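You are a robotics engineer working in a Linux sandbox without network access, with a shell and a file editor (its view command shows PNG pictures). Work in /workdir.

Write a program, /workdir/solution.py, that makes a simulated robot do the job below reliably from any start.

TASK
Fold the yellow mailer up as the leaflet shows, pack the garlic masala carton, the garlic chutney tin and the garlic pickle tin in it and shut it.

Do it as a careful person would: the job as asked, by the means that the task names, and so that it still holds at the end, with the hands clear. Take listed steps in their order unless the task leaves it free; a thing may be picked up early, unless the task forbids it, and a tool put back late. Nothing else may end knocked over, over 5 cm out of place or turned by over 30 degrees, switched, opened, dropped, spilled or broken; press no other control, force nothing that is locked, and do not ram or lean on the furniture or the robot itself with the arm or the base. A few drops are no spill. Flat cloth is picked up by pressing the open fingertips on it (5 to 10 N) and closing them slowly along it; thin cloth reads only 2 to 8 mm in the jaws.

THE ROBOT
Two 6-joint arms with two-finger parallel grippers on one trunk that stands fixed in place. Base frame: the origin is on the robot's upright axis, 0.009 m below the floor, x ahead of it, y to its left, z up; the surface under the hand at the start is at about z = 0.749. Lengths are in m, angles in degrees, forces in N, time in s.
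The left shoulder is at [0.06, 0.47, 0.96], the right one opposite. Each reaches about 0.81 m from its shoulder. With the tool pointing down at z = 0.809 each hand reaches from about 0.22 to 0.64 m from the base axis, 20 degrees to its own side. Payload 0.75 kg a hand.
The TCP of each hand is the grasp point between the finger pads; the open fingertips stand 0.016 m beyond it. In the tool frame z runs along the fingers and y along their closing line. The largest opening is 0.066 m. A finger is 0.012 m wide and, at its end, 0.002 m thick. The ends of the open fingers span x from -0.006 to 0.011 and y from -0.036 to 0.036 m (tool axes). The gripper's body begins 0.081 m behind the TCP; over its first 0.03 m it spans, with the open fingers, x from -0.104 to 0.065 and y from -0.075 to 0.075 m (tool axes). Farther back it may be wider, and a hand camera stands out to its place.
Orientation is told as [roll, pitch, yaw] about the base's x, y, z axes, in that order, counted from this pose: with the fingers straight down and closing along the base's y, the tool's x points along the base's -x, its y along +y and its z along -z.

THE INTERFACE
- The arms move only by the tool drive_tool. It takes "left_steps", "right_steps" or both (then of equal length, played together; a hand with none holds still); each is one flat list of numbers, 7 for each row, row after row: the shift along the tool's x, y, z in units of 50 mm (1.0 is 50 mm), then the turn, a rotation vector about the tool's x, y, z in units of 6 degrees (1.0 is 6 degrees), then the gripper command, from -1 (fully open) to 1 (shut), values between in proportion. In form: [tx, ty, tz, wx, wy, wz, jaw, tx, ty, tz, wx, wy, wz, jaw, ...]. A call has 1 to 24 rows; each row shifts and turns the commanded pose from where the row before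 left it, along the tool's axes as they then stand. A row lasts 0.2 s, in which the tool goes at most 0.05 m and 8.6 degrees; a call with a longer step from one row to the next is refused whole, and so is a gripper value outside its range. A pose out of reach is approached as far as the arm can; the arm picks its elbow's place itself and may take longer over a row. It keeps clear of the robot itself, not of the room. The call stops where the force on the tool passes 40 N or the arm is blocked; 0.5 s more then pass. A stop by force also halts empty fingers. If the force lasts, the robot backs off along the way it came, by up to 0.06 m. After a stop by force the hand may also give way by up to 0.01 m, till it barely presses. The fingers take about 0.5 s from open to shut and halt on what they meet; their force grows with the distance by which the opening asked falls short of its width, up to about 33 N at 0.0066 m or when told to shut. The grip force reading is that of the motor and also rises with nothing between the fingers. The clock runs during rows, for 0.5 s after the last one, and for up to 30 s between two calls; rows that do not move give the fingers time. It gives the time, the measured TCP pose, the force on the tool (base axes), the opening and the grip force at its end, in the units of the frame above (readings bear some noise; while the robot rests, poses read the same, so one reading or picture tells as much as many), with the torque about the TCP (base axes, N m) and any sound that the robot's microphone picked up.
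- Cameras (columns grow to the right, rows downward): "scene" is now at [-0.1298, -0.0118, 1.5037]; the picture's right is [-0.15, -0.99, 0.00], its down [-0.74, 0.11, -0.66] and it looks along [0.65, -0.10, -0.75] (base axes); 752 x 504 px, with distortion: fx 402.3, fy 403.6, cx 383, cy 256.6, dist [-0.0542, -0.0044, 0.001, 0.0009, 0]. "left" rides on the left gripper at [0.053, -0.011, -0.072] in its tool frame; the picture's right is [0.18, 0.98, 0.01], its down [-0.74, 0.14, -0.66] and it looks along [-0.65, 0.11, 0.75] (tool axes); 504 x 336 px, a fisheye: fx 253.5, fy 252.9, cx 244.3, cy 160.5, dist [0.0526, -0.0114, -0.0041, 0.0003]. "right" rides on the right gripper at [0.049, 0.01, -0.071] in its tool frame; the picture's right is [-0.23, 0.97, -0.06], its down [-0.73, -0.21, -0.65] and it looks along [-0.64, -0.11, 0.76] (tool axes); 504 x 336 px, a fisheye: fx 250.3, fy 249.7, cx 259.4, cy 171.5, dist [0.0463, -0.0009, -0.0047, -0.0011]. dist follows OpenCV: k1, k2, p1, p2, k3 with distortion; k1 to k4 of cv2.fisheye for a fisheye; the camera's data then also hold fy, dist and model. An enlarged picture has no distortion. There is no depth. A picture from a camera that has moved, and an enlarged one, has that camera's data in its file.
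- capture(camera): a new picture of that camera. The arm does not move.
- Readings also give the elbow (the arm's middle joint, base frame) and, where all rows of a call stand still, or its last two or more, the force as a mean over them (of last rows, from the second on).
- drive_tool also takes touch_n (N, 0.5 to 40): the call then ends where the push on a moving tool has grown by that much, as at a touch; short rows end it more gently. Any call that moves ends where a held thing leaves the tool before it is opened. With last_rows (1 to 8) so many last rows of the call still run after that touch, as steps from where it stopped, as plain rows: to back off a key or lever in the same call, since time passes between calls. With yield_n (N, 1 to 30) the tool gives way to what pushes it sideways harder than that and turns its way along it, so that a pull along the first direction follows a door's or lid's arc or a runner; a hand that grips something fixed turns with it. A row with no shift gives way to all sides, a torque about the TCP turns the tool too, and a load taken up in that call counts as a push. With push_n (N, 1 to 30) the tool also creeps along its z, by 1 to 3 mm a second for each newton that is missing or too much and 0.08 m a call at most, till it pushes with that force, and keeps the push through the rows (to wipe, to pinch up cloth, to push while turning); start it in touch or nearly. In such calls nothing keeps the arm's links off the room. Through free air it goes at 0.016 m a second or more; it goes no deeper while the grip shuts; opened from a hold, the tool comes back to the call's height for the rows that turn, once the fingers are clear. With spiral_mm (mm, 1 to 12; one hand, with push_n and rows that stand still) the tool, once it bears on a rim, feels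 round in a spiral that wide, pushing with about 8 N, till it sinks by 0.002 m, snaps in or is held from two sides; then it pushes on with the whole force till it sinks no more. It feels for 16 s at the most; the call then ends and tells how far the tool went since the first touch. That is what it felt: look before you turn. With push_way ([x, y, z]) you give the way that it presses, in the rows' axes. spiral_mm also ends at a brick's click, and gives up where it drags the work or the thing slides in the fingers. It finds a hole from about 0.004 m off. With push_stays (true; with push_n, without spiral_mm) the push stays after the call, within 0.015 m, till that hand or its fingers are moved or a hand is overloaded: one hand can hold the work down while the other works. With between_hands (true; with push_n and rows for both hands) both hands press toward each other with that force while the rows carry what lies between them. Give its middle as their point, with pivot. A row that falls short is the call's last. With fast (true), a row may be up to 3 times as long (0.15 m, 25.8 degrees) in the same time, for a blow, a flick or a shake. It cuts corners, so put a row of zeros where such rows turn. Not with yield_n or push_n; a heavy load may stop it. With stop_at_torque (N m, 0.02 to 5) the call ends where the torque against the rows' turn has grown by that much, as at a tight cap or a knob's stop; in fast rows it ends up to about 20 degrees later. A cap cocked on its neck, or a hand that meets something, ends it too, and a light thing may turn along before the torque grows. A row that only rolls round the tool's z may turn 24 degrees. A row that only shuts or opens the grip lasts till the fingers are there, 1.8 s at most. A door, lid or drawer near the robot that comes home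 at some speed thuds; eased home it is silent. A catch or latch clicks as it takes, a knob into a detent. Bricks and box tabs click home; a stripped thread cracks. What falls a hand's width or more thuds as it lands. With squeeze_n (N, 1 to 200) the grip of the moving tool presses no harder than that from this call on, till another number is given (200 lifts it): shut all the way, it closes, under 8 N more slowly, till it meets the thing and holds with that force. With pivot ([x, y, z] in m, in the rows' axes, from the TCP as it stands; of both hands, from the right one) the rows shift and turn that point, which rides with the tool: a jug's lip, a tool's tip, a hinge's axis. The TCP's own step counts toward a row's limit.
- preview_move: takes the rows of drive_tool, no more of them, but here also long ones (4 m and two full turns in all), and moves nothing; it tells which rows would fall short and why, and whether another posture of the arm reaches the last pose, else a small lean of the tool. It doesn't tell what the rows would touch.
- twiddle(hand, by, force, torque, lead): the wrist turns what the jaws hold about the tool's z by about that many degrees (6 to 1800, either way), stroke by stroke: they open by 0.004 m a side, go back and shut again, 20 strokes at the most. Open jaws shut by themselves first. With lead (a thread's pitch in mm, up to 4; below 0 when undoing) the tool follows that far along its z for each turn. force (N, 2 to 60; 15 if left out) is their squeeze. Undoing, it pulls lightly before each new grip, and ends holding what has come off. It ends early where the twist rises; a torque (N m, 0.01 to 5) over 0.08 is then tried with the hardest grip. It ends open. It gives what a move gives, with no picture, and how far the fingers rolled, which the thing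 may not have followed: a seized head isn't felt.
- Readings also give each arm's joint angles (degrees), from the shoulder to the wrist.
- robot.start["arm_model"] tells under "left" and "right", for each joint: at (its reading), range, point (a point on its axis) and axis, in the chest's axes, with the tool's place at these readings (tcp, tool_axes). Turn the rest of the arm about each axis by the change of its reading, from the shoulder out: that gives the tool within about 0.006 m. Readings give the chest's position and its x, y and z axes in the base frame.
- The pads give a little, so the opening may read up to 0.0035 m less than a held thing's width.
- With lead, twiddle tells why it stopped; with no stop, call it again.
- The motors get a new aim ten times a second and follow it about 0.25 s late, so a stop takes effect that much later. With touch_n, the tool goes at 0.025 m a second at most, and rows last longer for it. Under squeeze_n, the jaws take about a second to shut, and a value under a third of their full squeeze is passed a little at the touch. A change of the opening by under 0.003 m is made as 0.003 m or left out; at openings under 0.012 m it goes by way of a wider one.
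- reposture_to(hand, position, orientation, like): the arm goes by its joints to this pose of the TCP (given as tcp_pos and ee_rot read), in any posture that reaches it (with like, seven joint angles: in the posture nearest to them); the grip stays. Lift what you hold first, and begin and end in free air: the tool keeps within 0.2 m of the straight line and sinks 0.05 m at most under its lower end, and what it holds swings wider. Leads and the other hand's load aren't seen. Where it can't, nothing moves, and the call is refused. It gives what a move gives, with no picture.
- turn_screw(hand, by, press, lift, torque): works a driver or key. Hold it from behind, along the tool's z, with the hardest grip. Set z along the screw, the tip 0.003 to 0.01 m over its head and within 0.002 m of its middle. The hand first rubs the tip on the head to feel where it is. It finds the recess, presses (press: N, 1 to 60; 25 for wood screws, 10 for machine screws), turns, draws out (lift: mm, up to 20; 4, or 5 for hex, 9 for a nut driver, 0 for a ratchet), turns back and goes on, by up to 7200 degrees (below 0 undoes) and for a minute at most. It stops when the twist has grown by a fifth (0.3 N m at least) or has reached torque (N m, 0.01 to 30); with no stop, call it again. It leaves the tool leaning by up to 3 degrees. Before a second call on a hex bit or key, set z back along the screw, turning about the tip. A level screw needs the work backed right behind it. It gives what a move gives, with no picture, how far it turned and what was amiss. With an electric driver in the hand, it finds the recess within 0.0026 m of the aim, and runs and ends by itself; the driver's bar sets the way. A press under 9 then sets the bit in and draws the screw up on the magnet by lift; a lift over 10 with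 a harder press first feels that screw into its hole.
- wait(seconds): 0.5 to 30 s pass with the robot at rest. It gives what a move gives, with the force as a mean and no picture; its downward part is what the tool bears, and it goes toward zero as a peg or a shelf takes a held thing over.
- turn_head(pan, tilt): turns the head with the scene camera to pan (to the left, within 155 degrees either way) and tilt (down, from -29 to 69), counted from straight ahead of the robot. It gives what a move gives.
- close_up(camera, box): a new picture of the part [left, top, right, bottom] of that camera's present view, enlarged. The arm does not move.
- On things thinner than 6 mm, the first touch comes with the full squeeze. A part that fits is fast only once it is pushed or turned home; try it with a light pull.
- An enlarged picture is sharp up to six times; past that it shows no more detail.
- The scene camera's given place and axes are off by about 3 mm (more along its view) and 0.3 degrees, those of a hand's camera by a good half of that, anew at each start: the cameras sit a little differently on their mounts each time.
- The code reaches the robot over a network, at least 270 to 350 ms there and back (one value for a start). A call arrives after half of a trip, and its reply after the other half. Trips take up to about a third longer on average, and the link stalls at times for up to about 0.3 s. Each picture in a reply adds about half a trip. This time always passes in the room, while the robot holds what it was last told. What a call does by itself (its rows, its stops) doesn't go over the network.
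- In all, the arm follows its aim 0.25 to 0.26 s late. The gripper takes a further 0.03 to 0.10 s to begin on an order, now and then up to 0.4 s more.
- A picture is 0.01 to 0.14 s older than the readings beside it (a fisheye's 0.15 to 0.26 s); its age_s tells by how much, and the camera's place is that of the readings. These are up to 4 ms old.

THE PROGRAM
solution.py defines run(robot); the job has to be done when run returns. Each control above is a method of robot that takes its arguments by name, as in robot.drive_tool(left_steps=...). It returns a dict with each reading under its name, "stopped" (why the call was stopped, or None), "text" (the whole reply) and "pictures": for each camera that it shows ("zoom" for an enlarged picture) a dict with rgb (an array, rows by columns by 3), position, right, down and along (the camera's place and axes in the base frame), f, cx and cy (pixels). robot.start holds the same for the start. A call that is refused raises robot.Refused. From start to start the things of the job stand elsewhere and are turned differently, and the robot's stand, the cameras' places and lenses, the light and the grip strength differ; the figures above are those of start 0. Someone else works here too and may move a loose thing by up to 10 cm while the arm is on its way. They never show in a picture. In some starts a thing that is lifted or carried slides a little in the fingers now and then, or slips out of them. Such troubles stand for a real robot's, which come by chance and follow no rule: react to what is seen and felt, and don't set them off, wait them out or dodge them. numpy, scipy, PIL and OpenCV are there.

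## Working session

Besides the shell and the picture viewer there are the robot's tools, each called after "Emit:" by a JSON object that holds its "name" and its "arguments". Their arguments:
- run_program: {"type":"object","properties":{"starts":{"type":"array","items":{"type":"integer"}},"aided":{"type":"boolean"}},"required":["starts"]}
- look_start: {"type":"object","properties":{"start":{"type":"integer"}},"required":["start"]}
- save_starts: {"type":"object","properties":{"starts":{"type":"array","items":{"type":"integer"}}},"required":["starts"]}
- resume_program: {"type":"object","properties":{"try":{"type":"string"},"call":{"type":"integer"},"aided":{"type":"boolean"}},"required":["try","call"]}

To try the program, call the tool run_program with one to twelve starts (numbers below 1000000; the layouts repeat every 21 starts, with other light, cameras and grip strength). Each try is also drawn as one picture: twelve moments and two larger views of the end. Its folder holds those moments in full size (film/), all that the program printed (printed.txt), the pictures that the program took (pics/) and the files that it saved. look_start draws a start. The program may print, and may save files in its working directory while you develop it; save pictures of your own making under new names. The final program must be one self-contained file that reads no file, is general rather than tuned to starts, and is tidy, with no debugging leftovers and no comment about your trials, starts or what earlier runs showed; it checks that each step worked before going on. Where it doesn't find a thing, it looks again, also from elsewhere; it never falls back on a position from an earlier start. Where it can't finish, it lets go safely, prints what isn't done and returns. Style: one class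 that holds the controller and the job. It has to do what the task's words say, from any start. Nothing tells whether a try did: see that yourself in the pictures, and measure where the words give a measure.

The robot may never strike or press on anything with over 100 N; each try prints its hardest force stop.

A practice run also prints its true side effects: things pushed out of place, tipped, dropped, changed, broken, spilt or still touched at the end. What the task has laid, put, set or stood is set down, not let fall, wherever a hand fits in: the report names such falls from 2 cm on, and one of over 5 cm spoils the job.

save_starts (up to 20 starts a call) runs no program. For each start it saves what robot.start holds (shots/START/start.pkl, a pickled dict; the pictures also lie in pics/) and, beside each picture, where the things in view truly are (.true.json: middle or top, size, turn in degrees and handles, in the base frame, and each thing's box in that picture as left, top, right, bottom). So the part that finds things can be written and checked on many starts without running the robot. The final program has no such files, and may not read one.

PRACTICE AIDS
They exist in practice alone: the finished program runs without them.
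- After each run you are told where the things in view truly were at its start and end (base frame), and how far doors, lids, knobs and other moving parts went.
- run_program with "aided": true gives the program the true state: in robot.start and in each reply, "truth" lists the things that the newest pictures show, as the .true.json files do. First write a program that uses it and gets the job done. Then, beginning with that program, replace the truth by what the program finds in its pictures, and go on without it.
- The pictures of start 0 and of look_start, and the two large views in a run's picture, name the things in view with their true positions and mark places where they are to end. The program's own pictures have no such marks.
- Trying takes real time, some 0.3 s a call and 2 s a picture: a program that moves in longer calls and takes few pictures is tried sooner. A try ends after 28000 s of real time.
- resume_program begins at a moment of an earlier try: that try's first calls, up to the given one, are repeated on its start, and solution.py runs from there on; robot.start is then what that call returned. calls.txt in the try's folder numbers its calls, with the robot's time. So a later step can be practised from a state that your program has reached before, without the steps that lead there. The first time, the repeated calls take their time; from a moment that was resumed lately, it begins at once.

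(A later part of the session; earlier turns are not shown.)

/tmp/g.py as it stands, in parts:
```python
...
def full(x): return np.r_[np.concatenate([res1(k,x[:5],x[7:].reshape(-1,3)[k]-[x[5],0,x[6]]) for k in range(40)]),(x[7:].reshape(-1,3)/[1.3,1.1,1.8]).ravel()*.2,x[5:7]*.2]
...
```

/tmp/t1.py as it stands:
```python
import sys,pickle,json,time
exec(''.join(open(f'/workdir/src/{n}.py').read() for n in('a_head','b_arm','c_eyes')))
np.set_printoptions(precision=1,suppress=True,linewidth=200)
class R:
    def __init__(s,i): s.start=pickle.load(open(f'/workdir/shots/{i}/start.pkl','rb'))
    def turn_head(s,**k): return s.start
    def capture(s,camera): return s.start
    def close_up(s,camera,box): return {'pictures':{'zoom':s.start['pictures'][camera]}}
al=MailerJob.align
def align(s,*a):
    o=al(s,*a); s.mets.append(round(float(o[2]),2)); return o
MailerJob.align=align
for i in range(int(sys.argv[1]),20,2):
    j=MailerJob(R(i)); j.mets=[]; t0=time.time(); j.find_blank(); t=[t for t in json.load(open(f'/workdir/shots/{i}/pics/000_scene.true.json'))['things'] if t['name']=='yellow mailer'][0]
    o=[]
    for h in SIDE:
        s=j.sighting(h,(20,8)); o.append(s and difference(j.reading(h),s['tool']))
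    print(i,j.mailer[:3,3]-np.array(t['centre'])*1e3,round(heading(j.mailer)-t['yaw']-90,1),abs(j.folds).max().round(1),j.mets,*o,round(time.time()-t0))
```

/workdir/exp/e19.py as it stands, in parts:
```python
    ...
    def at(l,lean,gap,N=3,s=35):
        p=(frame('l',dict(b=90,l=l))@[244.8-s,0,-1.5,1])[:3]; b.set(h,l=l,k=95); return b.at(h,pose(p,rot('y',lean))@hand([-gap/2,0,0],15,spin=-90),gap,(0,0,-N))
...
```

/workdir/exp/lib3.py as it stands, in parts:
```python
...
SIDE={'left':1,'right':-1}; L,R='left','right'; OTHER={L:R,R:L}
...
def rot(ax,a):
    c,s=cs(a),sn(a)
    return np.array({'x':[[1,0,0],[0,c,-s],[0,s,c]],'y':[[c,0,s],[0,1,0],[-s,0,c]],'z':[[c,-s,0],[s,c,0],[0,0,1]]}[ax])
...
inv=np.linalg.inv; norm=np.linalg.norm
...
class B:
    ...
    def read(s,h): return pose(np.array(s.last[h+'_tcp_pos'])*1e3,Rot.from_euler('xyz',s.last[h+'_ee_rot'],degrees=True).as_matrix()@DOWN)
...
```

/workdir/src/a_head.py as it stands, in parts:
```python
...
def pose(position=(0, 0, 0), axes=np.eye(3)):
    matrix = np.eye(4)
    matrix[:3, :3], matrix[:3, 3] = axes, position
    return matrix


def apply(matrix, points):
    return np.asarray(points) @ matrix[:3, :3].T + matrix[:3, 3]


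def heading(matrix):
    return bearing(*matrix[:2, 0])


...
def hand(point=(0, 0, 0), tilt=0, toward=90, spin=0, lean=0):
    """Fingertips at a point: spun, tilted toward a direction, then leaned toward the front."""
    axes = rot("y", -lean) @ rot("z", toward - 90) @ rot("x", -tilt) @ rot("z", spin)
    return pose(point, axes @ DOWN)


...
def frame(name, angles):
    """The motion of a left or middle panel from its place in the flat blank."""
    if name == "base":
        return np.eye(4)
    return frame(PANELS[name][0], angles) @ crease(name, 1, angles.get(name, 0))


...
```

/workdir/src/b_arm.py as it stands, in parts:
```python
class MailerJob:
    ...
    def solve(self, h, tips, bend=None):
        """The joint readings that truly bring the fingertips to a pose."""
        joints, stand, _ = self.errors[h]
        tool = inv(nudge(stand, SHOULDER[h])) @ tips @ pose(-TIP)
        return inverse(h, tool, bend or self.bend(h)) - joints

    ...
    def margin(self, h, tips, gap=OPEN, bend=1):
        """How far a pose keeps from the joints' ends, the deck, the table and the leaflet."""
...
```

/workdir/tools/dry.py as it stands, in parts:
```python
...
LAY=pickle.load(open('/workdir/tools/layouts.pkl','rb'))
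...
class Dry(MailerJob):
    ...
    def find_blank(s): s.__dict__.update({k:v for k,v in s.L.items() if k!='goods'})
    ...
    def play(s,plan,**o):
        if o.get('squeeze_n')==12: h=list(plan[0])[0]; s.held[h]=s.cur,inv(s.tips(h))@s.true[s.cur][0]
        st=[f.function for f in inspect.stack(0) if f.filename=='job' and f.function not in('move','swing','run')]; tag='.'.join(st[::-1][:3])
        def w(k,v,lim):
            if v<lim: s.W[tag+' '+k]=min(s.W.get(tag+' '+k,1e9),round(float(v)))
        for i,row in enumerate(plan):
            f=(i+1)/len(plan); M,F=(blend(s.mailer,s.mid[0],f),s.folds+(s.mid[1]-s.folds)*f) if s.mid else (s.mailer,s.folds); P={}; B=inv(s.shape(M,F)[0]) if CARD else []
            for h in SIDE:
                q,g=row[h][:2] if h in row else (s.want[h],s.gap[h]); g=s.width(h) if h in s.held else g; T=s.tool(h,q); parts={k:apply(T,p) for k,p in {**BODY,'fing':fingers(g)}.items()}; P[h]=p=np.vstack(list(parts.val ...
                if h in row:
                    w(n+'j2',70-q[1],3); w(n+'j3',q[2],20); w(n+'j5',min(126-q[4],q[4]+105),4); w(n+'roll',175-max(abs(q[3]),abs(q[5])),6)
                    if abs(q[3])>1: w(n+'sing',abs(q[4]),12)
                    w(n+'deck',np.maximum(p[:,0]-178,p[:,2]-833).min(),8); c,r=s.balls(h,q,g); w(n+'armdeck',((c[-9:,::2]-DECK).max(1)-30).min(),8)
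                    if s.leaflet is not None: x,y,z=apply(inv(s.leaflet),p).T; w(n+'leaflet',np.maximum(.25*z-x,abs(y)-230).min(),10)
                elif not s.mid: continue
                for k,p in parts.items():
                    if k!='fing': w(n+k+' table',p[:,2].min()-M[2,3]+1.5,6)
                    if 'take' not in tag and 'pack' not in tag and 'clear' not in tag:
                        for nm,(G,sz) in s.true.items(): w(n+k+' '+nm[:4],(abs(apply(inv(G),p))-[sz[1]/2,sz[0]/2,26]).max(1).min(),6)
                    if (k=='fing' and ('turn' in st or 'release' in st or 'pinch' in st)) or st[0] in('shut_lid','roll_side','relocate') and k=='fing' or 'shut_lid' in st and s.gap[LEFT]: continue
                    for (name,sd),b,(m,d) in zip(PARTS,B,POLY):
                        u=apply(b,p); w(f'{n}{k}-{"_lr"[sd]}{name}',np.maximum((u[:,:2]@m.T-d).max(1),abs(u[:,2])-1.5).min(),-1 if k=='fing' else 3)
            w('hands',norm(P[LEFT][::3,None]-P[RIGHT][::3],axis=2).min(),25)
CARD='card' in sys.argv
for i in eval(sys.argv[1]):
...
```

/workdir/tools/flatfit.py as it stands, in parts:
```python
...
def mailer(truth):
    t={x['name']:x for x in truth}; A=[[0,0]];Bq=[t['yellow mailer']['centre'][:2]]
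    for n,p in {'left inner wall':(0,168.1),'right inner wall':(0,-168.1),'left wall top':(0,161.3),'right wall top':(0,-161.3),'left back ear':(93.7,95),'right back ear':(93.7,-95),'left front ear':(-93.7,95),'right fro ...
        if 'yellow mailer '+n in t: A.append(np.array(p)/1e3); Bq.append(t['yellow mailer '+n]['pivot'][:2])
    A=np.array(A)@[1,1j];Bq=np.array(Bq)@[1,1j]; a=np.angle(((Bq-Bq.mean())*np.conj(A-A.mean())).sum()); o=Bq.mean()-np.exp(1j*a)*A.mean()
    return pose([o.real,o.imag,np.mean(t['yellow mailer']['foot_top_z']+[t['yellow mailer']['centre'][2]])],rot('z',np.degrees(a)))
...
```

```bash
cd /workdir && export OMP_NUM_THREADS=1 && python - <<'E'
p='tools/dry.py'; s=open(p).read()
s=s.replace("CARD='card'","        return super().play(plan,**o)\nCARD='card'",1); open(p,'w').write(s)
E
cp /tmp/t1.py tools/t1.py; cp /tmp/t2.py tools/t2.py; cat tools/t2.py; time python tools/dry.py "[3]" card
```

```text
import sys,pickle,json,time
exec(''.join(open(f'/workdir/src/{n}.py').read() for n in('a_head','b_arm','c_eyes','d_goods')))
np.set_printoptions(precision=0,suppress=True,linewidth=200)
class R:
    def __init__(s,i): s.start=pickle.load(open(f'/workdir/shots/{i}/start.pkl','rb'))
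    def turn_head(s,**k): return s.start
    def capture(s,camera): return s.start
    def close_up(s,camera,box): return {'pictures':{'zoom':s.start['pictures'][camera]}}
out={}
for i in range(20):
    j=MailerJob(R(i)); j.find_blank(); T={t['name']:t for t in json.load(open(f'/workdir/shots/{i}/pics/000_scene.true.json'))['things']}
    e=j.scene['pose'][:3,3]; z=T['yellow mailer']['centre'][2]*1e3; j.mailer[:3,3]=e+(j.mailer[:3,3]-e)*(z-e[2])/(j.mailer[2,3]-e[2])
    j.find_table(); j.find_leaflet(); o=[]; V=[j.scene]
    for h in SIDE:
        s=j.sighting(h,(20,8)); V.append({**s['view'],'pose':s['tool']@s['mount']})
    for n in GOODS:
        t=T['garlic '+n]; o.append('|'+n[0])
        for k,v in enumerate(V):
            if j.spot(n,v,*(((480,0),(300,600)) if k==0 else (np.array(t['centre'][:2])*1e3,(140,140)))):
                p,s=j.goods[n]; o.append('slr'[k]+str(np.r_[p[:2,3]-np.array(t['centre'][:2])*1e3,s-np.sort(t['size'][:2])*1e3,[(heading(p)-t['yaw']+90)%180-90] if 'car' in n else []].round().astype(int)))
    print(i,round(heading(j.table)),j.leaflet is not None and (j.leaflet[:2,3].astype(int).tolist(),round(heading(j.leaflet))),*o)
    out[i]=dict(mailer=j.mailer,leaflet=j.leaflet,table=j.table,scene={k:v for k,v in j.scene.items() if k!='rgb'},goods={n:(pose([*np.array(T['garlic '+n]['centre'][:2])*1e3,z-1.5],rot('z',T['garlic '+n]['yaw'])),np.sort(T['garlic '+n]['size'][:2])*1e3) for n in GOODS})
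pickle.dump(out,open('/workdir/tools/layouts.pkl','wb'))
3 1360s l [345.   0.] ~l  8 | ~r  8 | p->[ 500. -400.] 0 | c->[ 400. -440.] 0 | m->[340. 400.] 0 | raise_wall.pinch.go l roll 4 | raise_wall.pinch l roll 5 | fold_ears.turn hands 20,r cam-lfront -1,r cam-rfront_ear -1,r d405-rwing 0,r d405-llid 1,l cam-lfront -1,l cam-lfront_ear -1,l d405-lwing 0,l d405-llid 1 | fold_ears.release r cam-lfront 1,r cam-rfront_ear 0,r d405-rwing 0,l cam-lfront 1,l cam-lfront_ear -1,l d405-lwing 0 | crease_side.turn l d405-lflap -1,hands 21,l rail-llid 2,r d405-lflap -1 | roll_side.gather r rail-llid 3,r rail-lflap 3,r rail-rwing 0 | roll_side l rail-linner -1,l d405-lwing -1,hands 17,l d405-llid -1,l d405-lflap -1,l rail-llid 2,r rail-rinner -1,r d405-llid -1,r d405-rwing -1,r d405-lflap -1 | roll_side.leave l d405-lflap 0,hands 24,r rail-rwing 3,r d405-lflap 0,l rail-lwing 3 | crease_side.hold l rail-llid 2,l rail-lwing 3 | roll_side.hold l rail-lwing 3 | fold_wing.turn l rail-lflap 3,r rail-lflap 3 | shut_lid r j3 11 | shut_lid.cup r cam-lflap -1,r fing-llid -1
real	0m9.718s
user	0m9.089s
sys	0m0.601s
```

```bash
cd /workdir && export OMP_NUM_THREADS=1 && (python tools/dry.py "range(10)" > /tmp/d0.txt & python tools/dry.py "range(10,20)" > /tmp/d1.txt; wait); cat /tmp/d0.txt /tmp/d1.txt | sed -e 's/ | fold_ears.turn hands [0-9]*//; s/ | crease_side.turn hands [0-9]*//; s/ | roll_side hands [0-9]*//; s/ | roll_side.leave hands [0-9]*//'
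```

```text
0 1330s l [357.  -2.] ~l  8 | ~r  8 | c->[600. 240.] 0 | m->[ 560. -420.] 0 | raise_wall.lift_edge.go l j3 11,l j2 -2 | raise_wall.lift_edge l j2 -9,l j3 11 | raise_wall.pinch.go l j3 11,l j5 0,l j2 -11 | raise_wall.pinch l j2 -14,l j3 11,l j5 1,l roll 5 | raise_wall.turn l j2 -14,l j3 11,l j5 3,l roll -5,l j2 3 | shut_lid r j3 11 | shut_lid.cup r j3 11
1 1372s r [345.   0.] ~l  8 | ~r  8 | p->[ 600. -240.] 0 | c->[500. 400.] 0 | m->[ 360. -400.] 0 | raise_wall.pinch.go r roll 6 | fold_ears.turn l j2 3,hands 20,r j2 3 | shut_lid r j3 11
2 1380s r [345.   0.] ~l  8 | ~r  8 | p->[560. 380.] 0 | c->[ 600. -260.] 0 | m->[ 560. -380.] 0 | fold_ears.turn l j2 3,hands 20,r j2 3 | shut_lid r j3 11
3 1360s l [345.   0.] ~l  8 | ~r  8 | p->[ 500. -400.] 0 | c->[ 400. -440.] 0 | m->[340. 400.] 0 | raise_wall.pinch.go l roll 4 | raise_wall.pinch l roll 5 | shut_lid r j3 11
Stopped: there is no room to set the masala carton aside. Not done: setting the goods aside, raising the back wall, raising the front wall, folding the left ears in, folding the right ears in, raising the right outer wall, rolling the right inner wall in, raising the left outer wall, rolling the left inner wall in, packing the pickle tin, packing the chutney tin, packing the masala carton, folding the left wing, folding the right wing, folding the tuck flap, shutting the lid.
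4 185s r [345.   0.] ~l  8 | ~r  8 | p->[300. 520.] 0 | c->[ 600. -240.] 0 | let_go r fing masa 5
Stopped: there is no room to set the chutney tin aside. Not done: setting the goods aside, raising the back wall, raising the front wall, folding the right ears in, folding the left ears in, raising the left outer wall, rolling the left inner wall in, raising the right outer wall, rolling the right inner wall in, packing the pickle tin, packing the chutney tin, packing the masala carton, folding the left wing, folding the right wing, folding the tuck flap, shutting the lid.
5 168s l [364. -12.] ~l  8 | ~r  8 | p->[ 280. -500.] 0
Stopped: there is no room to set the masala carton aside. Not done: setting the goods aside, raising the back wall, raising the front wall, folding the left ears in, folding the right ears in, raising the right outer wall, rolling the right inner wall in, raising the left outer wall, rolling the left inner wall in, packing the pickle tin, packing the chutney tin, packing the masala carton, folding the left wing, folding the right wing, folding the tuck flap, shutting the lid.
6 161s r [345.   0.] ~l  8 | ~r  8 | p->[ 600. -260.] 0 | let_go r fing masa 2
7 1366s r [345.   0.] ~l  8 | ~r  8 | p->[340. 460.] 0 | c->[ 600. -240.] 0 | m->[ 380. -400.] 0 | raise_wall.pinch.go r roll -2 | raise_wall.pinch r roll -2 | raise_wall.turn r roll 0 | shut_lid r j3 11
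Stopped: there is no room to set the masala carton aside. Not done: setting the goods aside, raising the back wall, raising the front wall, folding the left ears in, folding the right ears in, raising the right outer wall, rolling the right inner wall in, raising the left outer wall, rolling the left inner wall in, packing the pickle tin, packing the chutney tin, packing the masala carton, folding the left wing, folding the right wing, folding the tuck flap, shutting the lid.
8 187s r [367.  16.] ~l  8 | ~r  8 | p->[420. 440.] 0 | RAKE masala carton 0 | make_room.clear_table.take r roll -5,r sing 0 | let_go r fing masa 2
Stopped: there is no room to set the masala carton aside. Not done: setting the goods aside, raising the back wall, raising the front wall, folding the left ears in, folding the right ears in, raising the right outer wall, rolling the right inner wall in, raising the left outer wall, rolling the left inner wall in, packing the pickle tin, packing the chutney tin, packing the masala carton, folding the left wing, folding the right wing, folding the tuck flap, shutting the lid.
9 188s r [352.   2.] ~l  8 | ~r  8 | p->[320. 520.] 0 | c->[ 600. -240.] 0 | let_go r fing masa 5
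10 1370s r [345.   0.] ~l  8 | ~r  8 | p->[ 420. -400.] 0 | c->[ 600. -260.] 0 | m->[420. 420.] 0 | raise_wall.pinch.go r roll 4 | raise_wall.pinch r roll 5 | raise_wall.turn r roll 6 | fold_ears.turn l j2 3,hands 20,r j2 3 | shut_lid r j3 11
11 1396s r [345.   0.] ~l  8 | ~r  8 | p->[ 640. -260.] 0 | c->[ 480. -420.] 0 | m->[360. 440.] 0 | raise_wall.hold l sing 4 | raise_wall.lift_edge.go r j2 -3,r j3 11 | raise_wall.lift_edge r j2 -10,r j3 11 | raise_wall.pinch.go r j3 11,r j5 -14,r roll 0,r j2 -13 | raise_wall.pinch r j2 -15,r j3 11,r j5 -13,r roll 0 | raise_wall.leave l sing 4 | raise_wall.turn r j2 -16,r j3 11,r j5 -11,r roll -5 | fold_ears.turn l j2 3,hands 20,r j2 3 | shut_lid r j3 11
12 1372s r [345.   0.] ~l  8 | ~r  8 | p->[ 500. -440.] 0 | c->[500. 400.] 0 | make_room.clear_table r leaflet -11 | m->[ 620. -460.] 0 | shut_lid r j3 11
13 1377s r [345.   0.] ~l  8 | ~r  8 | p->[ 600. -260.] 0 | c->[ 540. -380.] 0 | m->[440. 420.] 0 | raise_wall.hold l sing 8 | raise_wall.pinch.go r roll -4,r j5 4,r j2 -3 | raise_wall.pinch r j2 -7,r roll -3 | raise_wall.leave l sing 8 | raise_wall.turn r j2 -2,r roll 0 | shut_lid r j3 11
14 1387s r [345.   0.] ~l  8 | ~r  8 | p->[ 380. -400.] 0 | c->[ 280. -440.] 0 | m->[420. 420.] 0 | raise_wall.hold l sing 5 | raise_wall.pinch.go r j5 -9,r roll -5,r j2 -13,r j3 11 | raise_wall.pinch r j2 -16,r j3 11,r j5 -8,r roll -5 | raise_wall.leave l sing 4 | raise_wall.turn r j2 -16,r j3 11,r j5 -5,r roll -5 | fold_ears.turn l j2 3,hands 20,r j2 3 | shut_lid r j3 11
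15 1367s r [345.   0.] ~l  8 | ~r  8 | p->[ 380. -400.] 0 | c->[560. 380.] 0 | m->[ 500. -420.] 0 | raise_wall.pinch.go r roll 6 | shut_lid r j3 11
16 1377s r [345.   0.] ~l  8 | ~r  8 | p->[ 600. -260.] 0 | c->[ 400. -400.] 0 | m->[340. 480.] 0 | raise_wall.pinch.go r j5 0,r roll 5,r j2 -12,r j3 11 | raise_wall.pinch r j2 -15,r j3 11,r j5 1,r roll 3 | raise_wall.turn r j2 -15,r j3 11,r j5 3,r roll -4 | shut_lid r j3 11
17 1378s r [345.   0.] ~l  8 | ~r  8 | p->[ 420. -420.] 0 | make_room.clear_table r leaflet 6 | c->[ 540. -400.] 0 | m->[560. 380.] 0 | raise_wall.hold l sing 10 | raise_wall.pinch.go r roll 5 | raise_wall.leave l sing 10 | fold_ears.turn l j2 3,hands 20,r j2 3 | shut_lid r j3 11
18 1351s r [345.   0.] ~l  8 | ~r  8 | p->[300. 460.] 0 | m->[ 540. -420.] 0 | raise_wall.pinch.go r roll 5 | raise_wall.pinch r roll 6,r j2 3 | shut_lid r j3 11
19 1348s l [345.   0.] ~l  8 | ~r  8 | p->[ 500. -400.] 0 | c->[ 620. -380.] 0 | raise_wall.pinch.go l roll -2 | raise_wall.pinch l roll -1,l j2 3 | raise_wall.turn l roll 1 | shut_lid r j3 11
```

```bash
cd /workdir && cat exp/e11.py exp/e15.py exp/e17.py | cut -c1-260
```

```text
def prep(b): pass
def over(b,h,w,M,top=143):
    e=w+'e'
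    b.turn(h,{w:70,e:20}); b.rep('70',0,[h]); b.turn(h,{w:110,e:0},{w:top,e:-24}); b.rep('top',1,[h]); b.turn(h,{w:top-6}); b.carry(h,M); b.turn(h,{w:top}); b.wait(15); b.rep('held',0,[h])
    b.turn(h,{w:84,e:5}); b.release(h); b.sync()
def back0(b,h=R): b.hold(OTHER[h],90,90); b.sync(); b.lift(h,88,95,56,'be')
def back(b,h=R):
    b.pinch(h,'be',(103,120),60,-1,be=45,b=9); b.unhold(OTHER[h]); b.rep('pinched',1,[h]); b.carry(h,spot(h,340,20,5)); b.rep('carried',0,[h]); over(b,h,'b',spot(OTHER[h],395,70,-24))
def front0(b,h=L): b.hold(OTHER[h],-8,tilt=14); b.sync(); b.lift(h,-88,95,56,'fe')
def front(b,h=L):
    b.pinch(h,'fe',(-103,120),132,1,fe=54); b.unhold(OTHER[h]); b.rep('pinched',1,[h]); over(b,h,'f',spot(h,342,0,0))
def bear(b,h):
    b.pinch(h,'be',(101,128),58,-1); b.rep('pinched',0,[h]); a=b.ang[h]['b']; b.turn(h,dict(be=40,b=a),dict(be=70,b=75)); b.rep('70',0); b.turn(h,dict(be=132)); b.rep('top',1); b.wait(15); b.turn(h,dict(be=80,b=77)); b.release(h,back=30,then=(-10,40,50)); b.sy
def fear(b,h):
    b.pinch(h,'fe',(-101,125),180,1,back=40); b.rep('pinched',0,[h]); b.turn(h,dict(fe=136)); b.rep('top',1); b.wait(15); b.turn(h,dict(fe=82)); b.release(h,back=50); b.sync()
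def ears_l(b): b.hold(R); b.sync(); bear(b,L); fear(b,L)
def ears_r(b): b.unhold(R,False); b.hold(L); b.sync(); bear(b,R); fear(b,R); b.rep('end',1)
STEPS=[prep,back0,back,front0,front,ears_l,ears_r]
def up(b,h,T,d): return (pose((b.M[:3,:3]*[1,SIDE[h],1])@d)@T[0],*T[1:])
def lead(b,h,o,u,N,x=-10,lean=11):
    t=min(90,u*.85); A=dict(o=o,t=t,i=u-t); th=o+u; T=frame('i',A); tilt=np.interp(th,(90,150,185,230),(30,26,24,0)); r=np.interp(th,(150,200),(42,48))
    if th<73: p=(T@[x,228,-1.5,1])[:3]+[0,1-(60-r)*cs(73),-(60-r)*sn(73)]
    else: p=(T@[x,168+r,-2,1])[:3]
    gap=min(62,(102-p[1])/cs(tilt)) if th>175 else 62
    F=np.array([0,-sn(max(th,73)),cs(max(th,73))])*N*[1,th<180,1]; b.set(h,**A)
    return b.at(h,pose(p,rot('y',-lean))@hand([0,0,0],tilt)@pose([0,gap/2,0]),gap,F)
def gather(b,h,to=90):
    edge=np.array([[np.interp(y,(95,127,151),(121.5,119,106)),y,0,1] for y in np.arange(100,150,.5)]); P={}
    for k,s in(('be',1),('fe',-1)):
        E=edge*[s,1,1,1]; P[k]=E[abs((E@frame(k,b.ang[h]).T)[:,0]-33*s).argmin()]
    def at(A,dz,N=0,dy=0):
        p,q=[(frame(k,A)@P[k])[:3] for k in P]; y=(p-q)/norm(p-q); z=np.cross(np.cross(y,[0,-sn(5),-cs(5)]),y); z/=norm(z)
        return b.at(h,pose((p+q)/2+[0,dy,dz],np.c_[np.cross(y,z),y,z]),norm(p-q)-2,(0,0,-N))
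    A=dict(b.ang[h]); b.move({h:at(A,30)},free=True); b.move({h:at(A,10)},free=True); b.move({h:[at(A,1),at(A,-2,8)]},step=3); b.rep('on',1,[h])
    for f in (.5,1): b.move({h:at({**A,'b':A['b']+(to-A['b'])*f,'f':A['f']+(to-A['f'])*f},-3,8)},still=1); b.rep('gather',f==1,[h])
def s4(b,h=R):
    g=OTHER[h]; b.move({g:[b.by(g,(0,0,12)),b.by(g,(0,0,90))]},step=20); b.sync(); gather(b,g); b.sync()
def stroke(b,h,last,keys):
    last=np.array(last)
    for k in keys:
        b.move({h:[lead(b,h,*(last+(k-last)*f)) for f in (.33,.67,1)]},step=6); last=np.array(k); b.rep(f'{last.round()}',1)
def s5(b,h=R):
    o=b.ang[h]['o']; u=b.ang[h]['t']+b.ang[h]['i']
    T=lead(b,h,o,u,0); b.move({h:[up(b,h,T,(0,40,50)),up(b,h,T,(0,25,0))]},free=True)
    stroke(b,h,(o,u,0),((o,u,0),(72,48,1),(84,68,1.5),(88,88,2),(89,105,3),(90,125,3),(90,145,2)))
def s6(b,h=R):
    stroke(b,h,(90,145,2),((90,155,1),(90,163,0),(90,171,0)))
    b.move({h:b.at(h,pose([-10,94.7,15],rot('y',-11))@hand([0,0,0]))},still=3,squeeze_n=200); b.rep('shut',1)
def s7(b,h=R): b.move({h:b.by(h,gap=26)},still=2); b.rep('open',1)
STEPS=[s4,s5,s6,s7]
def s8(b,h=R):
    print([k for k in b.r.start if not k.startswith(('left_','right_'))],[l for l in b.r.start['text'].split('\n') if 'sound' in l or 'click' in l or 'hear' in l])
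    g=OTHER[h]; b.move({h:b.by(h,gap=26)},still=2); b.move({h:b.by(h,(0,0,70))},step=12); b.rep('up',0); b.park(h); b.rep('away',1)
    b.move({g:b.by(g,(0,0,25))},step=10); b.rep('let go',0); b.park(g); b.sync()
    c=b.cam; d=(b.M@[0,-85,25,1])[:3]/1e3-c['position']; u=c['cx']+c['f']*(d@c['right'])/(d@c['along']); v=c['cy']+c['f']*(d@c['down'])/(d@c['along'])
    b.r.close_up(camera='scene',box=[int(u-60),int(v-40),int(u+60),int(v+40)]); b.wait(20); b.rep('later',1)
STEPS=[s8]
def tell(b,tag,h=R,pic=0):
    k=[(k,v) for k,v in b.last.items() if not k.startswith(('left_','right_','clock','chest','head pan','truth','pictures','text')) and v]
    b.rep(tag,pic,[h]); print('    ',[b.ang[h][k] for k in 'oti'],b.last[h+'_ft_force'],b.last[h+'_grasp_force'],k)
def s9(b,h=R):
    g=OTHER[h]; at=lambda z,gap=0,N=0,y=94.7:b.at(h,pose([-14,y,z],rot('y',-14))@hand([0,0,0]),gap,(0,0,-N))
    b.move({h:at(24,20)},still=1); tell(b,'open')
    b.move({h:at(24)},still=6,squeeze_n=5); tell(b,'sq5')
    b.move({h:at(14,0,10)},step=2); tell(b,'down')
    b.move({h:at(14,20)},still=1); b.move({h:at(24,20)}); tell(b,'open')
    b.move({h:at(24)},still=6,squeeze_n=12); tell(b,'sq12')
    b.move({h:at(14,0,20)},step=2); tell(b,'down')
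    b.move({h:at(18,0)},step=2); b.move({h:at(18,24)},still=1,squeeze_n=200); b.move({h:at(80,24)}); tell(b,'up')
    b.move({h:at(80)},free=True); b.move({h:at(68)},step=3)
    for N in (5,10,15,20): b.move({h:at(66-N/5,0,N)},step=2); tell(b,f'ridge{N}')
    b.move({h:at(80)},step=5); tell(b,'off',pic=1)
STEPS=[s9]
def up(b,h,T,d): return (pose((b.M[:3,:3]*[1,SIDE[h],1])@d)@T[0],*T[1:])
def lead(b,h,o,u,N,x=-10,lean=11):
    t=min(90,u*.85); A=dict(o=o,t=t,i=u-t); th=o+u; T=frame('i',A); tilt=np.interp(th,(90,150,185,230),(30,26,24,0)); r=np.interp(th,(150,200),(42,48))
    if th<73: p=(T@[x,228,-1.5,1])[:3]+[0,1-(60-r)*cs(73),-(60-r)*sn(73)]
    else: p=(T@[x,168+r,-2,1])[:3]
    gap=min(62,(102-p[1])/cs(tilt)) if th>175 else 62
    F=np.array([0,-sn(max(th,73)),cs(max(th,73))])*N*[1,th<180,1]; b.set(h,**A)
    return b.at(h,pose(p,rot('y',-lean))@hand([0,0,0],tilt)@pose([0,gap/2,0]),gap,F)
def gather(b,h,to=90):
    edge=np.array([[np.interp(y,(95,127,151),(121.5,119,106)),y,0,1] for y in np.arange(100,150,.5)]); P={}
    for k,s in(('be',1),('fe',-1)):
        E=edge*[s,1,1,1]; P[k]=E[abs((E@frame(k,b.ang[h]).T)[:,0]-33*s).argmin()]
    def at(A,dz,N=0,dy=0):
        p,q=[(frame(k,A)@P[k])[:3] for k in P]; y=(p-q)/norm(p-q); z=np.cross(np.cross(y,[0,-sn(5),-cs(5)]),y); z/=norm(z)
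        return b.at(h,pose((p+q)/2+[0,dy,dz],np.c_[np.cross(y,z),y,z]),norm(p-q)-2,(0,0,-N))
    A=dict(b.ang[h]); b.move({h:at(A,30)},free=True); b.move({h:at(A,10)},free=True); b.move({h:[at(A,1),at(A,-2,8)]},step=3); b.rep('on',1,[h])
    for f in (.5,1): b.move({h:at({**A,'b':A['b']+(to-A['b'])*f,'f':A['f']+(to-A['f'])*f},-3,8)},still=1); b.rep('gather',f==1,[h])

def stroke(b,h,last,keys):
    last=np.array(last); W=[]
    for k in keys:
        b.move({h:[lead(b,h,*(last+(k-last)*f),x=-16,lean=15) for f in (.33,.67,1)]},step=6); last=np.array(k); b.rep(f'{last.round()}',0,[h])
def inside(b,h,N=10):
    at=lambda z,dy=0,F=0:b.at(h,hand([-15,44+dy,z],12,spin=-90),28,(0,0,-F))
    b.go({h:(at(110,30),1)}); b.move({h:[at(80),at(30)]},free=True); b.move({h:at(11)},free=True); b.move({h:[at(4),at(4,0,N)]},step=3)
def a1(b,h=L):
    g=OTHER[h]; b.move({h:[b.by(h,(-8,0,25)),b.by(h,(-20,120,50))],g:[b.by(g,(-20,90,50))]}); b.sync()
    b.move({g:b.at(g,hand([-20,190,120],10,spin=-90),28)}); b.move({g:b.at(g,hand([-15,75,110],10,spin=-90),28)}); inside(b,g); b.sync()
    b.lift(h,0,165,63,'t',top=76); b.pinch(h,'i',(-5,210),104,1,back=45,t=max(42,b.ang[h]['t'])); b.rep('pinched',0); b.turn(h,dict(o=45,t=30)); b.rep('45',0); b.turn(h,dict(o=92,t=5)); b.rep('90',1); b.wait(10); b.turn(h,dict(o=55,t=20)); b.release(h,back=35,
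def a2(b,h=L):
    g=OTHER[h]; at=lambda z,N=0:b.at(g,hand([-15,95,z],14,spin=-90),40,(0,0,-N))
    b.move({g:[b.by(g,(0,0,12)),b.by(g,(0,0,85)),at(90)]},free=True); b.move({g:at(76)},free=True); b.move({g:[at(67),at(66,6)]},step=3); b.sync()
    o=b.ang[h]['o']; u=b.ang[h]['t']+b.ang[h]['i']
    T=lead(b,h,o,u,0,-16,15); b.move({h:[up(b,h,T,(0,40,50)),up(b,h,T,(0,25,0))]},free=True)
    stroke(b,h,(o,u,0),((o,u,0),(72,48,1),(84,68,1.5),(88,88,2),(89,105,3),(90,125,3),(90,145,2),(90,168,0)))
    at=lambda z,gap=0,N=0,y=94.7:b.at(h,pose([-16,y,z],rot('y',-15))@hand([0,0,0]),gap,(0,0,-N))
    b.move({h:at(17)},still=3,squeeze_n=200); b.rep('shut',0,[h]); b.move({h:at(11,0,10)},step=2); b.rep('down',0,[h])
    b.move({h:at(18)},step=3); b.move({h:at(18,26)},still=2); b.rep('open',1,[h])
    if b.ang[h]['t']+b.ang[h]['i']<176 and not DRY: raise SystemExit
    b.set(h,i=90); b.move({h:at(80,26)}); b.sync(); b.move({h:at(80)},free=True); b.move({h:[at(68),at(62.5,0,17)]},step=3); b.rep('ridge',0,[h])
    b.move({k:[b.by(k,(0,0,25)),b.by(k,(-10,120,40))] for k in SIDE}); b.sync(); b.rep('end',1)
STEPS=[a1,a2]
```

```bash
cd /workdir && export OMP_NUM_THREADS=1 && cat > /tmp/sw.py <<'E'
import sys
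src=open('/workdir/tools/dry.py').read()
src=src.replace("                if h in row:\n","                if st[0]!='make_room' and st[0]!='pack': u=apply(inv(M),np.vstack([p,apply(T,[[2,g/2,16],[2,-g/2,16]])])); LOW.setdefault(st[0],[]).append(u[u[:,2]<29])\n                if h in row:\n").replace("CARD='card'","LOW={}\nCARD='card'")
sys.argv=['','[3]']; exec(src)
im=np.full((700,800,3),255,np.uint8); im[np.int32(450-d.points[:,0]),np.int32(400-d.points[:,1])]=0
for k,(n,v) in enumerate(LOW.items()):
    v=np.vstack(v)
    if len(v): print(n,v.min(0),v.max(0)); im[np.int32(450-v[:,0]),np.int32(400-v[:,1])]=[(255,0,0),(0,160,0),(0,0,255),(200,0,200)][k%4]
cv2.imwrite('v/a.png',im)
for i,L in LAY.items(): print(i,L['mailer'][:2,3],round(heading(L['mailer'])),round(heading(L['table'])),[apply(inv(L['mailer']),g[0][:3,3])[:2] for g in L['goods'].values()],[g[0][:2,3] for g in L['goods'].values()])
E
python /tmp/sw.py | cut -c1-220 | sed 's/array//g'
```

```text
3 1360s l [345.   0.] ~l  8 | ~r  8 | p->[ 500. -400.] 0 | c->[ 400. -440.] 0 | m->[340. 400.] 0 | raise_wall.pinch.go l roll 4 | raise_wall.pinch l roll 5 | fold_ears.turn hands 20 | crease_side.turn hands 21 | roll_sid
home [-199. -204.   14.] [251. 230.  29.]
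go [ -48. -181.    4.] [135. 181.  29.]
take [ -53. -443.    7.] [224. 409.  27.]Traceback (most recent call last):
  File "/tmp/sw.py", line 8, in <module>
    if len(v): print(n,v.min(0),v.max(0)); im[np.int32(450-v[:,0]),np.int32(400-v[:,1])]=[(255,0,0),(0,160,0),(0,0,255),(200,0,200)][k%4]
                                           ~~^^^^^^^^^^^^^^^^^^^^^^^^^^^^^^^^^^^^^^^^^^^
IndexError: index 809 is out of bounds for axis 1 with size 800
```

View /workdir/v/a.png

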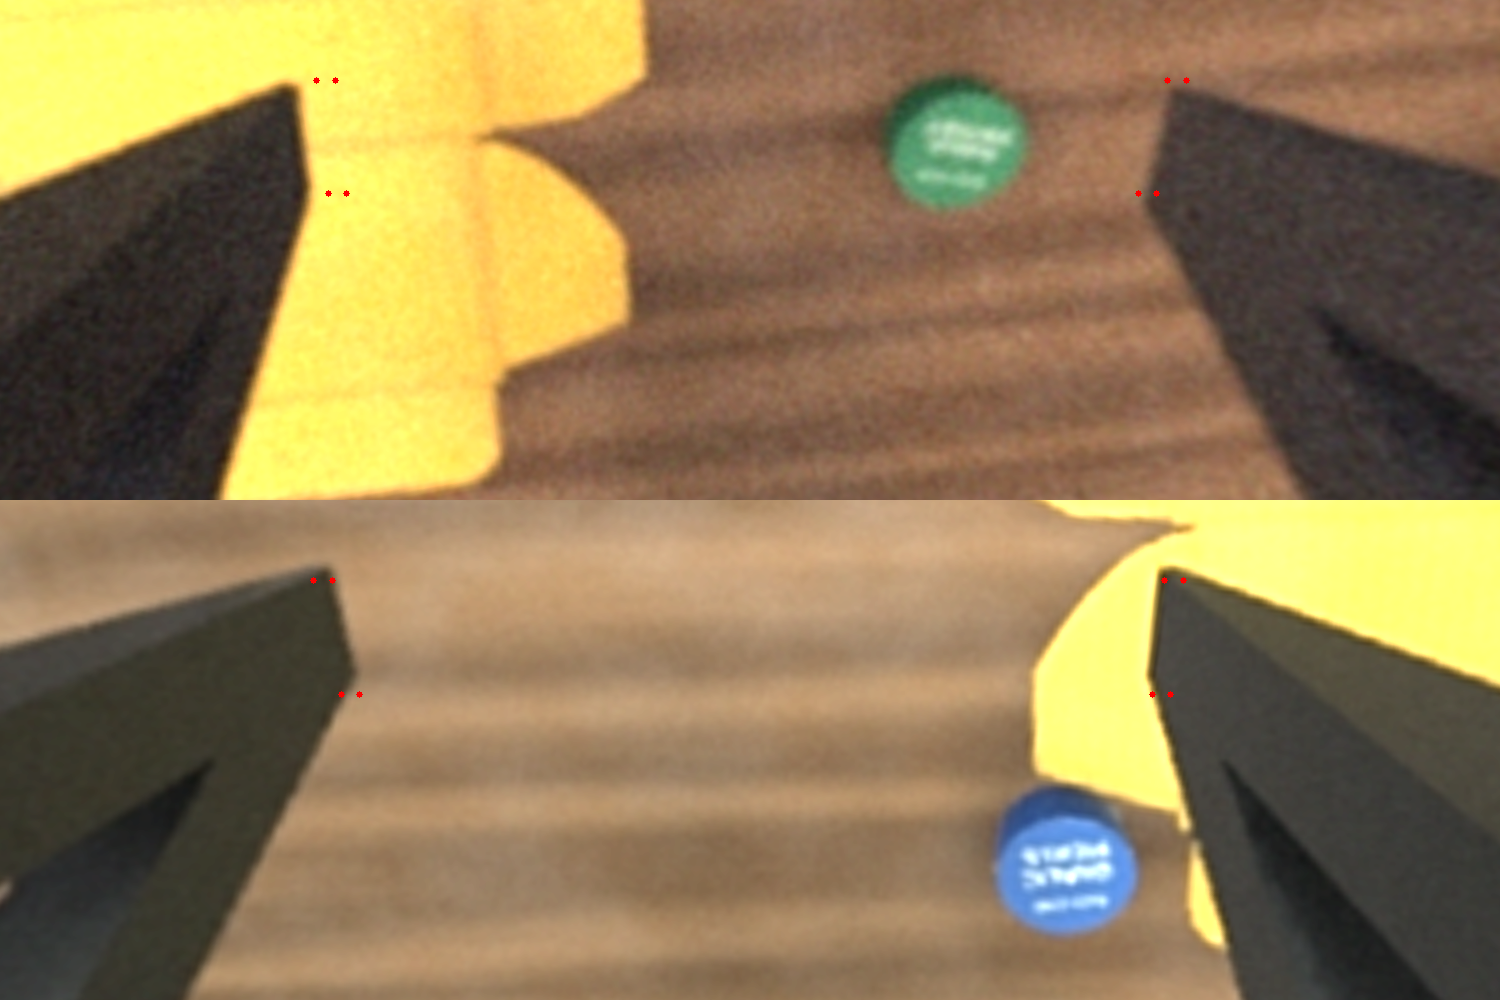

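```bash
cd /workdir && export OMP_NUM_THREADS=1 && sed -i "s/if st\[0\]!='make_room' and st\[0\]!='pack'/if st[-1] not in('make_room','pack')/; s/LOW.setdefault(st\[0\]/LOW.setdefault(tag/" /tmp/sw.py && python /tmp/sw.py | sed 's/array//g' | cut -c1-220
```

```text
3 1360s l [345.   0.] ~l  8 | ~r  8 | p->[ 500. -400.] 0 | c->[ 400. -440.] 0 | m->[340. 400.] 0 | raise_wall.pinch.go l roll 4 | raise_wall.pinch l roll 5 | fold_ears.turn hands 20 | crease_side.turn hands 21 | roll_sid
raise_wall.hold [ -48. -118.    4.] [135. 169.  29.]
raise_wall.lift_edge.go [ -48. -118.    4.] [135. 169.  29.]
raise_wall.lift_edge [-102. -181.   -5.] [135. 181.  29.]
raise_wall.pinch.go [ -48. -118.    4.] [135. 169.  29.]
raise_wall.pinch [-224. -236.    4.] [259. 248.  29.]
raise_wall.leave [-199. -204.    7.] [251. 230.  29.]
raise_wall.home [-199. -204.   14.] [251. 230.  29.]
raise_wall.turn [-171. -282.   14.] [251. 238.  29.]
raise_wall.release [ -71. -273.   28.] [ 73. 218.  29.]
fold_ears.hold [ -45. -181.    4.] [ 45. 181.  28.]
fold_ears.pinch.go [ -45. -181.    4.] [ 45. 181.  28.]
fold_ears.pinch [ -45. -225.    4.] [ 84. 181.  28.]
fold_ears.turn [ -45. -181.    4.] [ 45. 181.  28.]
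fold_ears.release [ -45. -181.    4.] [ 45. 181.  28.]
fold_ears.leave [ -40. -173.    7.] [ 40. 173.  29.]
crease_side.hold [-41. -59.   4.] [11. 59. 28.]
crease_side.lift_edge.go [-41. -59.   4.] [11. 59. 28.]
crease_side.lift_edge [ -41. -258.   -5.] [ 19. 258.  29.]
crease_side.pinch.go [-41. -59.   4.] [11. 59. 28.]
crease_side.pinch [ -41. -322.    4.] [ 11. 322.  29.]
crease_side.turn [-41. -59.   4.] [11. 59. 28.]
crease_side.release [-41. -59.   4.] [11. 59. 28.]
roll_side [ -41. -108.    7.] [ 11. 108.  29.]
0 [ 385. -123.] -14 -9 [([ -39., -396.]), ([195., 333.]), ([ 101., -215.])] [([ 251., -498.]), ([655., 153.]), ([ 431., -356.])]
1 [333. -27.] 2 5 [([ 245., -135.]), ([141., 262.]), ([  21., -341.])] [([ 583., -153.]), ([464., 240.]), ([ 367., -367.])]
2 [253.  16.] 5 5 [([315., 309.]), ([ 195., -209.]), ([ 208., -291.])] [([539., 352.]), ([ 466., -175.]), ([ 487., -255.])]
3 [337.  29.] -4 -3 [([ 191., -363.]), ([  76., -313.]), ([-22., 319.])] [([ 505., -345.]), ([ 393., -288.]), ([335., 349.])]
4 [311. 142.] 12 9 [([118., 291.]), ([ 193., -359.]), ([  21., -348.])] [([368., 451.]), ([ 572., -171.]), ([ 401., -194.])]
5 [ 323. -105.] -18 -31 [([  12., -302.]), ([192., 390.]), ([ 200., -295.])] [([ 241., -396.]), ([625., 207.]), ([ 422., -447.])]
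6 [351.  81.] 8 13 [([ 111., -287.]), ([104., 389.]), ([ 214., -256.])] [([ 503., -187.]), ([398., 481.]), ([ 600., -141.])]
7 [294.  86.] -2 19 [([ 40., 326.]), ([ 226., -224.]), ([ 155., -428.])] [([346., 410.]), ([ 511., -147.]), ([ 432., -348.])]
8 [343.  29.] 26 37 [([257., 208.]), ([  60., -454.]), ([ 188., -286.])] [([482., 329.]), ([ 596., -352.]), ([ 637., -146.])]
9 [348. 133.] 21 17 [([101., 330.]), ([-155., -282.]), ([  36., -270.])] [([326., 477.]), ([ 302., -186.]), ([ 477., -107.])]
10 [290.  19.] 5 7 [([ 125., -240.]), ([ 262., -245.]), ([133., 325.])] [([ 437., -209.]), ([ 573., -201.]), ([392., 355.])]
11 [337.  27.] 36 9 [([ 131., -388.]), ([-124., -414.]), ([127., 212.])] [([ 673., -207.]), ([ 483., -380.]), ([313., 273.])]
12 [ 270. -105.] 11 5 [([ 126., -247.]), ([128., 405.]), ([ 271., -178.])] [([ 439., -325.]), ([322., 317.]), ([ 569., -230.])]
13 [237.  34.] 22 17 [([ 238., -338.]), ([ 331., -353.]), ([290., 194.])] [([ 586., -187.]), ([ 678., -166.]), ([430., 324.])]
14 [276.  27.] 30 3 [([ -79., -342.]), ([-206., -225.]), ([318., 237.])] [([ 380., -308.]), ([ 212., -271.]), ([430., 392.])]
15 [327.  36.] -12 1 [([ 144., -238.]), ([159., 320.]), ([ 186., -313.])] [([ 417., -227.]), ([551., 315.]), ([ 442., -309.])]
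16 [305.  78.] 17 13 [([ 136., -401.]), ([  65., -322.]), ([138., 273.])] [([ 551., -266.]), ([ 460., -211.]), ([358., 380.])]
17 [249.  -1.] 18 15 [([  51., -390.]), ([ 203., -320.]), ([324., 196.])] [([ 416., -357.]), ([ 539., -244.]), ([499., 284.])]
18 [291. -30.] 15 13 [([ 95., 354.]), ([ 226., -370.]), ([ 231., -251.])] [([291., 337.]), ([ 605., -328.]), ([ 579., -212.])]
19 [338. -11.] -4 -1 [([ 105., -232.]), ([ 257., -239.]), ([225., 302.])] [([ 426., -250.]), ([ 577., -268.]), ([586., 274.])]
```

View /workdir/v/a.png

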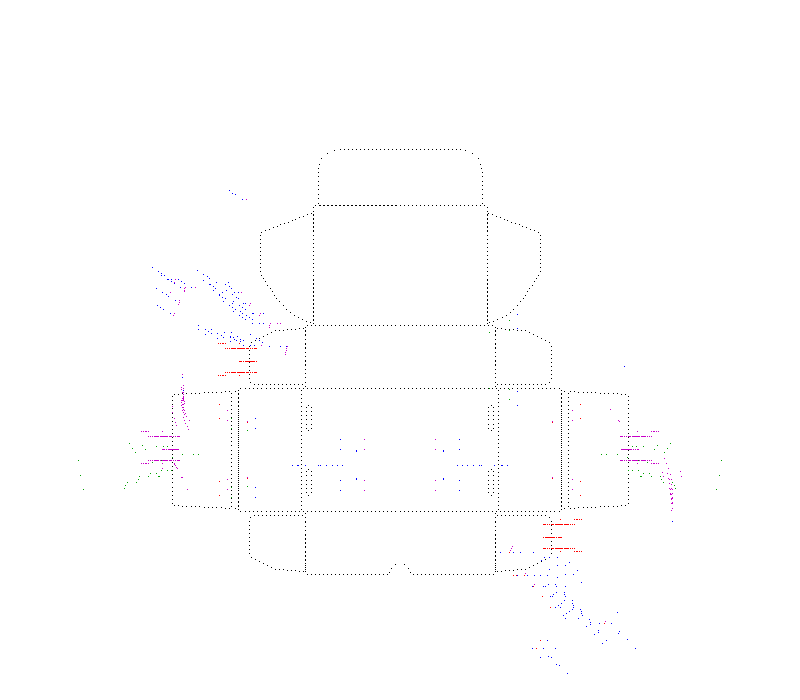

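```bash
cd /workdir && export OMP_NUM_THREADS=1 && cat > /tmp/m.py <<'E'
import sys
src=open('/workdir/tools/dry.py').read(); sys.argv=['','[]']; exec(src)
def jm(d,h,T,b):
    q=d.solve(h,T,b); v=np.r_[q-JOINT_RANGE[0],JOINT_RANGE[1]-q,abs(q[4])-12]; return f'{v.min():3.0f}j{v.argmin()%6+1}'
for i in range(20):
    d=Dry(i); d.find_blank(); o=[]
    for h in SIDE:
        o+=['|',jm(d,h,d.at(h,hand((88,160,0),7))[0],1)]
        for tw,b in((45,-1),(60,-1),(75,-1),(110,1),(130,1)):
            T=d.at(h,frame('back_ear',dict(back=9,back_ear=45))@hand((103,120,0),90,tw))[0]; o.append(jm(d,h,T,b))
    print(f'{i:2d}',f"{d.mailer[0,3]:4.0f}{d.mailer[1,3]:5.0f}{heading(d.mailer):4.0f}",*o)
d=Dry(3); d.find_blank()
for M in((395,70,-24),(395,-70,24),(370,40,-12),(345,0,0),(420,70,-24),(420,-70,24)):
    P=pose((M[0],M[1],740),rot('z',M[2])); print(M,[jm(d,LEFT,P@frame('back_ear',dict(back=b,back_ear=e))@hand((103,120,0),90,60),-1) for b,e in((148,-24),(110,0),(86,5))])
for M in((395,70,-24),(420,60,-24),(370,40,-12),(345,0,0),(400,0,-15),(400,0,-24),(380,0,-10),(370,-30,-24)):
    P=pose((M[0],M[1],740),rot('z',M[2])); print(M,[(jm(d,LEFT,T:=P@frame('front_ear',dict(front=b,front_ear=e))@hand((-103,120,0),90,132)@pose((0,0,-k)),1),round(d.margin(LEFT,T,20))) for b,e,k in((0,54,65),(0,54,0),(35,37,0),(70,20,0),(110,0,0),(148,-24,0),(86,5,60))])
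E
python /tmp/m.py
```

```text
 0  385 -123 -14 |  -8j2 -13j2 -12j2 -12j2  11j1   5j4 |  25j1  13j6  21j6  33j6  25j4   5j4
 1  333  -27   2 |  28j2  -1j6   9j6  20j6  16j4  16j4 |  31j2   3j2  14j6  25j6  21j1  -1j4
 2  253   16   5 |  18j1  16j6  25j6  28j1  -2j4  27j4 |  27j1   8j6  16j6  29j6  17j4  12j4
 3  337   29  -4 |  31j2   1j2  13j6  23j6  20j1  -4j4 |  29j2  -1j6   8j6  19j6  14j4  19j4
 4  311  142  12 |  15j1  23j6  32j6  35j1  18j3   5j4 |   5j2 -15j2 -14j2  -5j6   4j1  11j4
 5  323 -105 -18 |   4j2 -15j2 -14j2  -5j2  12j1   3j4 |  14j1  22j6  31j6  29j1   2j4  20j3
 6  351   81   8 |  24j1  13j6  20j6  33j2  22j4   6j4 |  13j2 -15j2 -13j2   4j6   9j1   2j4
 7  294   86  -2 |  24j1  16j6  23j6  34j2  29j1  -5j4 |  28j2  -5j6   4j6  15j6  -1j4  27j2
 8  343   29  26 |  16j1  17j6  28j6  21j1  18j4  29j2 |   7j2 -15j2 -14j2 -13j2  18j2  20j2
 9  348  133  21 |  16j1  21j6  30j6  31j1   7j4  19j3 |  -9j2 -13j2 -12j2 -12j2  13j2  10j1
10  290   19   5 |  22j1  12j6  21j6  30j1   6j4  21j4 |  30j2   3j6  12j6  23j6  19j1   7j4
11  337   27  36 |  12j1  25j6  28j1  19j1  28j3  29j2 | -10j2 -18j5 -13j2 -13j2  12j2  16j2
12  270 -105  11 |  30j1   0j6   8j6  19j1  16j1  23j6 |  25j1  13j5  24j2  32j2  31j1  10j4
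13  237   34  22 |   8j1  29j6  32j1  23j3  17j3  26j3 |  25j2 -15j2   6j2  18j2  20j1   5j4
14  276   27  30 |   8j1  30j6  30j1  23j1  22j3  29j2 |  15j2 -15j2 -14j2   4j2  23j2  23j2
15  327   36 -12 |  28j2 -15j2  10j2  21j2  22j1  11j4 |  28j1   4j6  12j6  25j1   4j4  29j2
16  305   78  17 |  15j1  20j6  30j6  28j1  -5j4  22j3 |  15j2 -14j2 -13j2   6j6  13j1   1j4
17  249   -1  18 |  13j1  21j6  33j6  22j1  22j4  29j2 |  30j2  -2j2  13j2  23j2  23j1   2j4
18  291  -30  15 |  22j1  11j6  20j6  21j1  15j4  29j2 |  30j2  -4j2  12j2  23j2  23j1   9j4
19  338  -11  -4 |  27j2  -9j2   7j6  18j6  16j1   0j4 |  30j1   5j6  13j6  25j6  18j4  13j4
(395, 70, -24) [' 23j2', ' 18j2', ' 12j2']
(395, -70, 24) [' 20j1', ' 29j1', ' 25j1']
(370, 40, -12) [' 31j2', ' 27j2', ' 24j2']
(345, 0, 0) [' 29j1', ' 33j2', ' 31j2']
(420, 70, -24) [' 20j2', ' 14j2', '  7j2']
(420, -70, 24) [' 17j1', ' 27j1', ' 23j1']
(395, 70, -24) [('  9j3', 9), (' 19j3', 19), (' 26j1', 26), (' 35j2', 35), (' 23j2', 23), (' 14j2', 14), (' 37j2', 37)]
(420, 60, -24) [(' 14j3', 14), (' 25j3', 19), (' 27j1', 27), (' 32j2', 32), (' 19j2', 19), ('  9j2', 9), (' 33j2', 33)]
(370, 40, -12) [('  5j3', -27), ('  8j4', -6), (' 16j1', 16), (' 33j1', 33), (' 32j2', 32), (' 24j2', 24), (' 41j3', 41)]
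(345, 0, 0) [(' 20j3', -32), (' 28j3', -51), ('  4j4', -6), (' 21j1', 21), (' 37j1', 33), (' 31j2', 27), (' 27j3', 27)]
(400, 0, -15) [('  3j4', 3), ('  1j4', 1), (' 15j1', 15), (' 36j2', 36), (' 25j2', 25), (' 16j2', 16), (' 41j2', 41)]
(400, 0, -24) [(' 17j3', 17), (' 13j4', 13), (' 22j1', 22), (' 31j2', 31), (' 19j2', 19), ('  8j2', 8), (' 34j2', 34)]
(380, 0, -10) [(' 14j3', -27), (' 18j4', -4), (' 11j1', 11), (' 30j1', 30), (' 30j2', 30), (' 22j2', 22), (' 38j1', 38)]
(370, -30, -24) [('  3j4', 3), ('  2j4', 2), (' 18j1', 18), (' 32j2', 32), (' 21j2', 21), (' 10j2', 10), (' 36j2', 36)]
```

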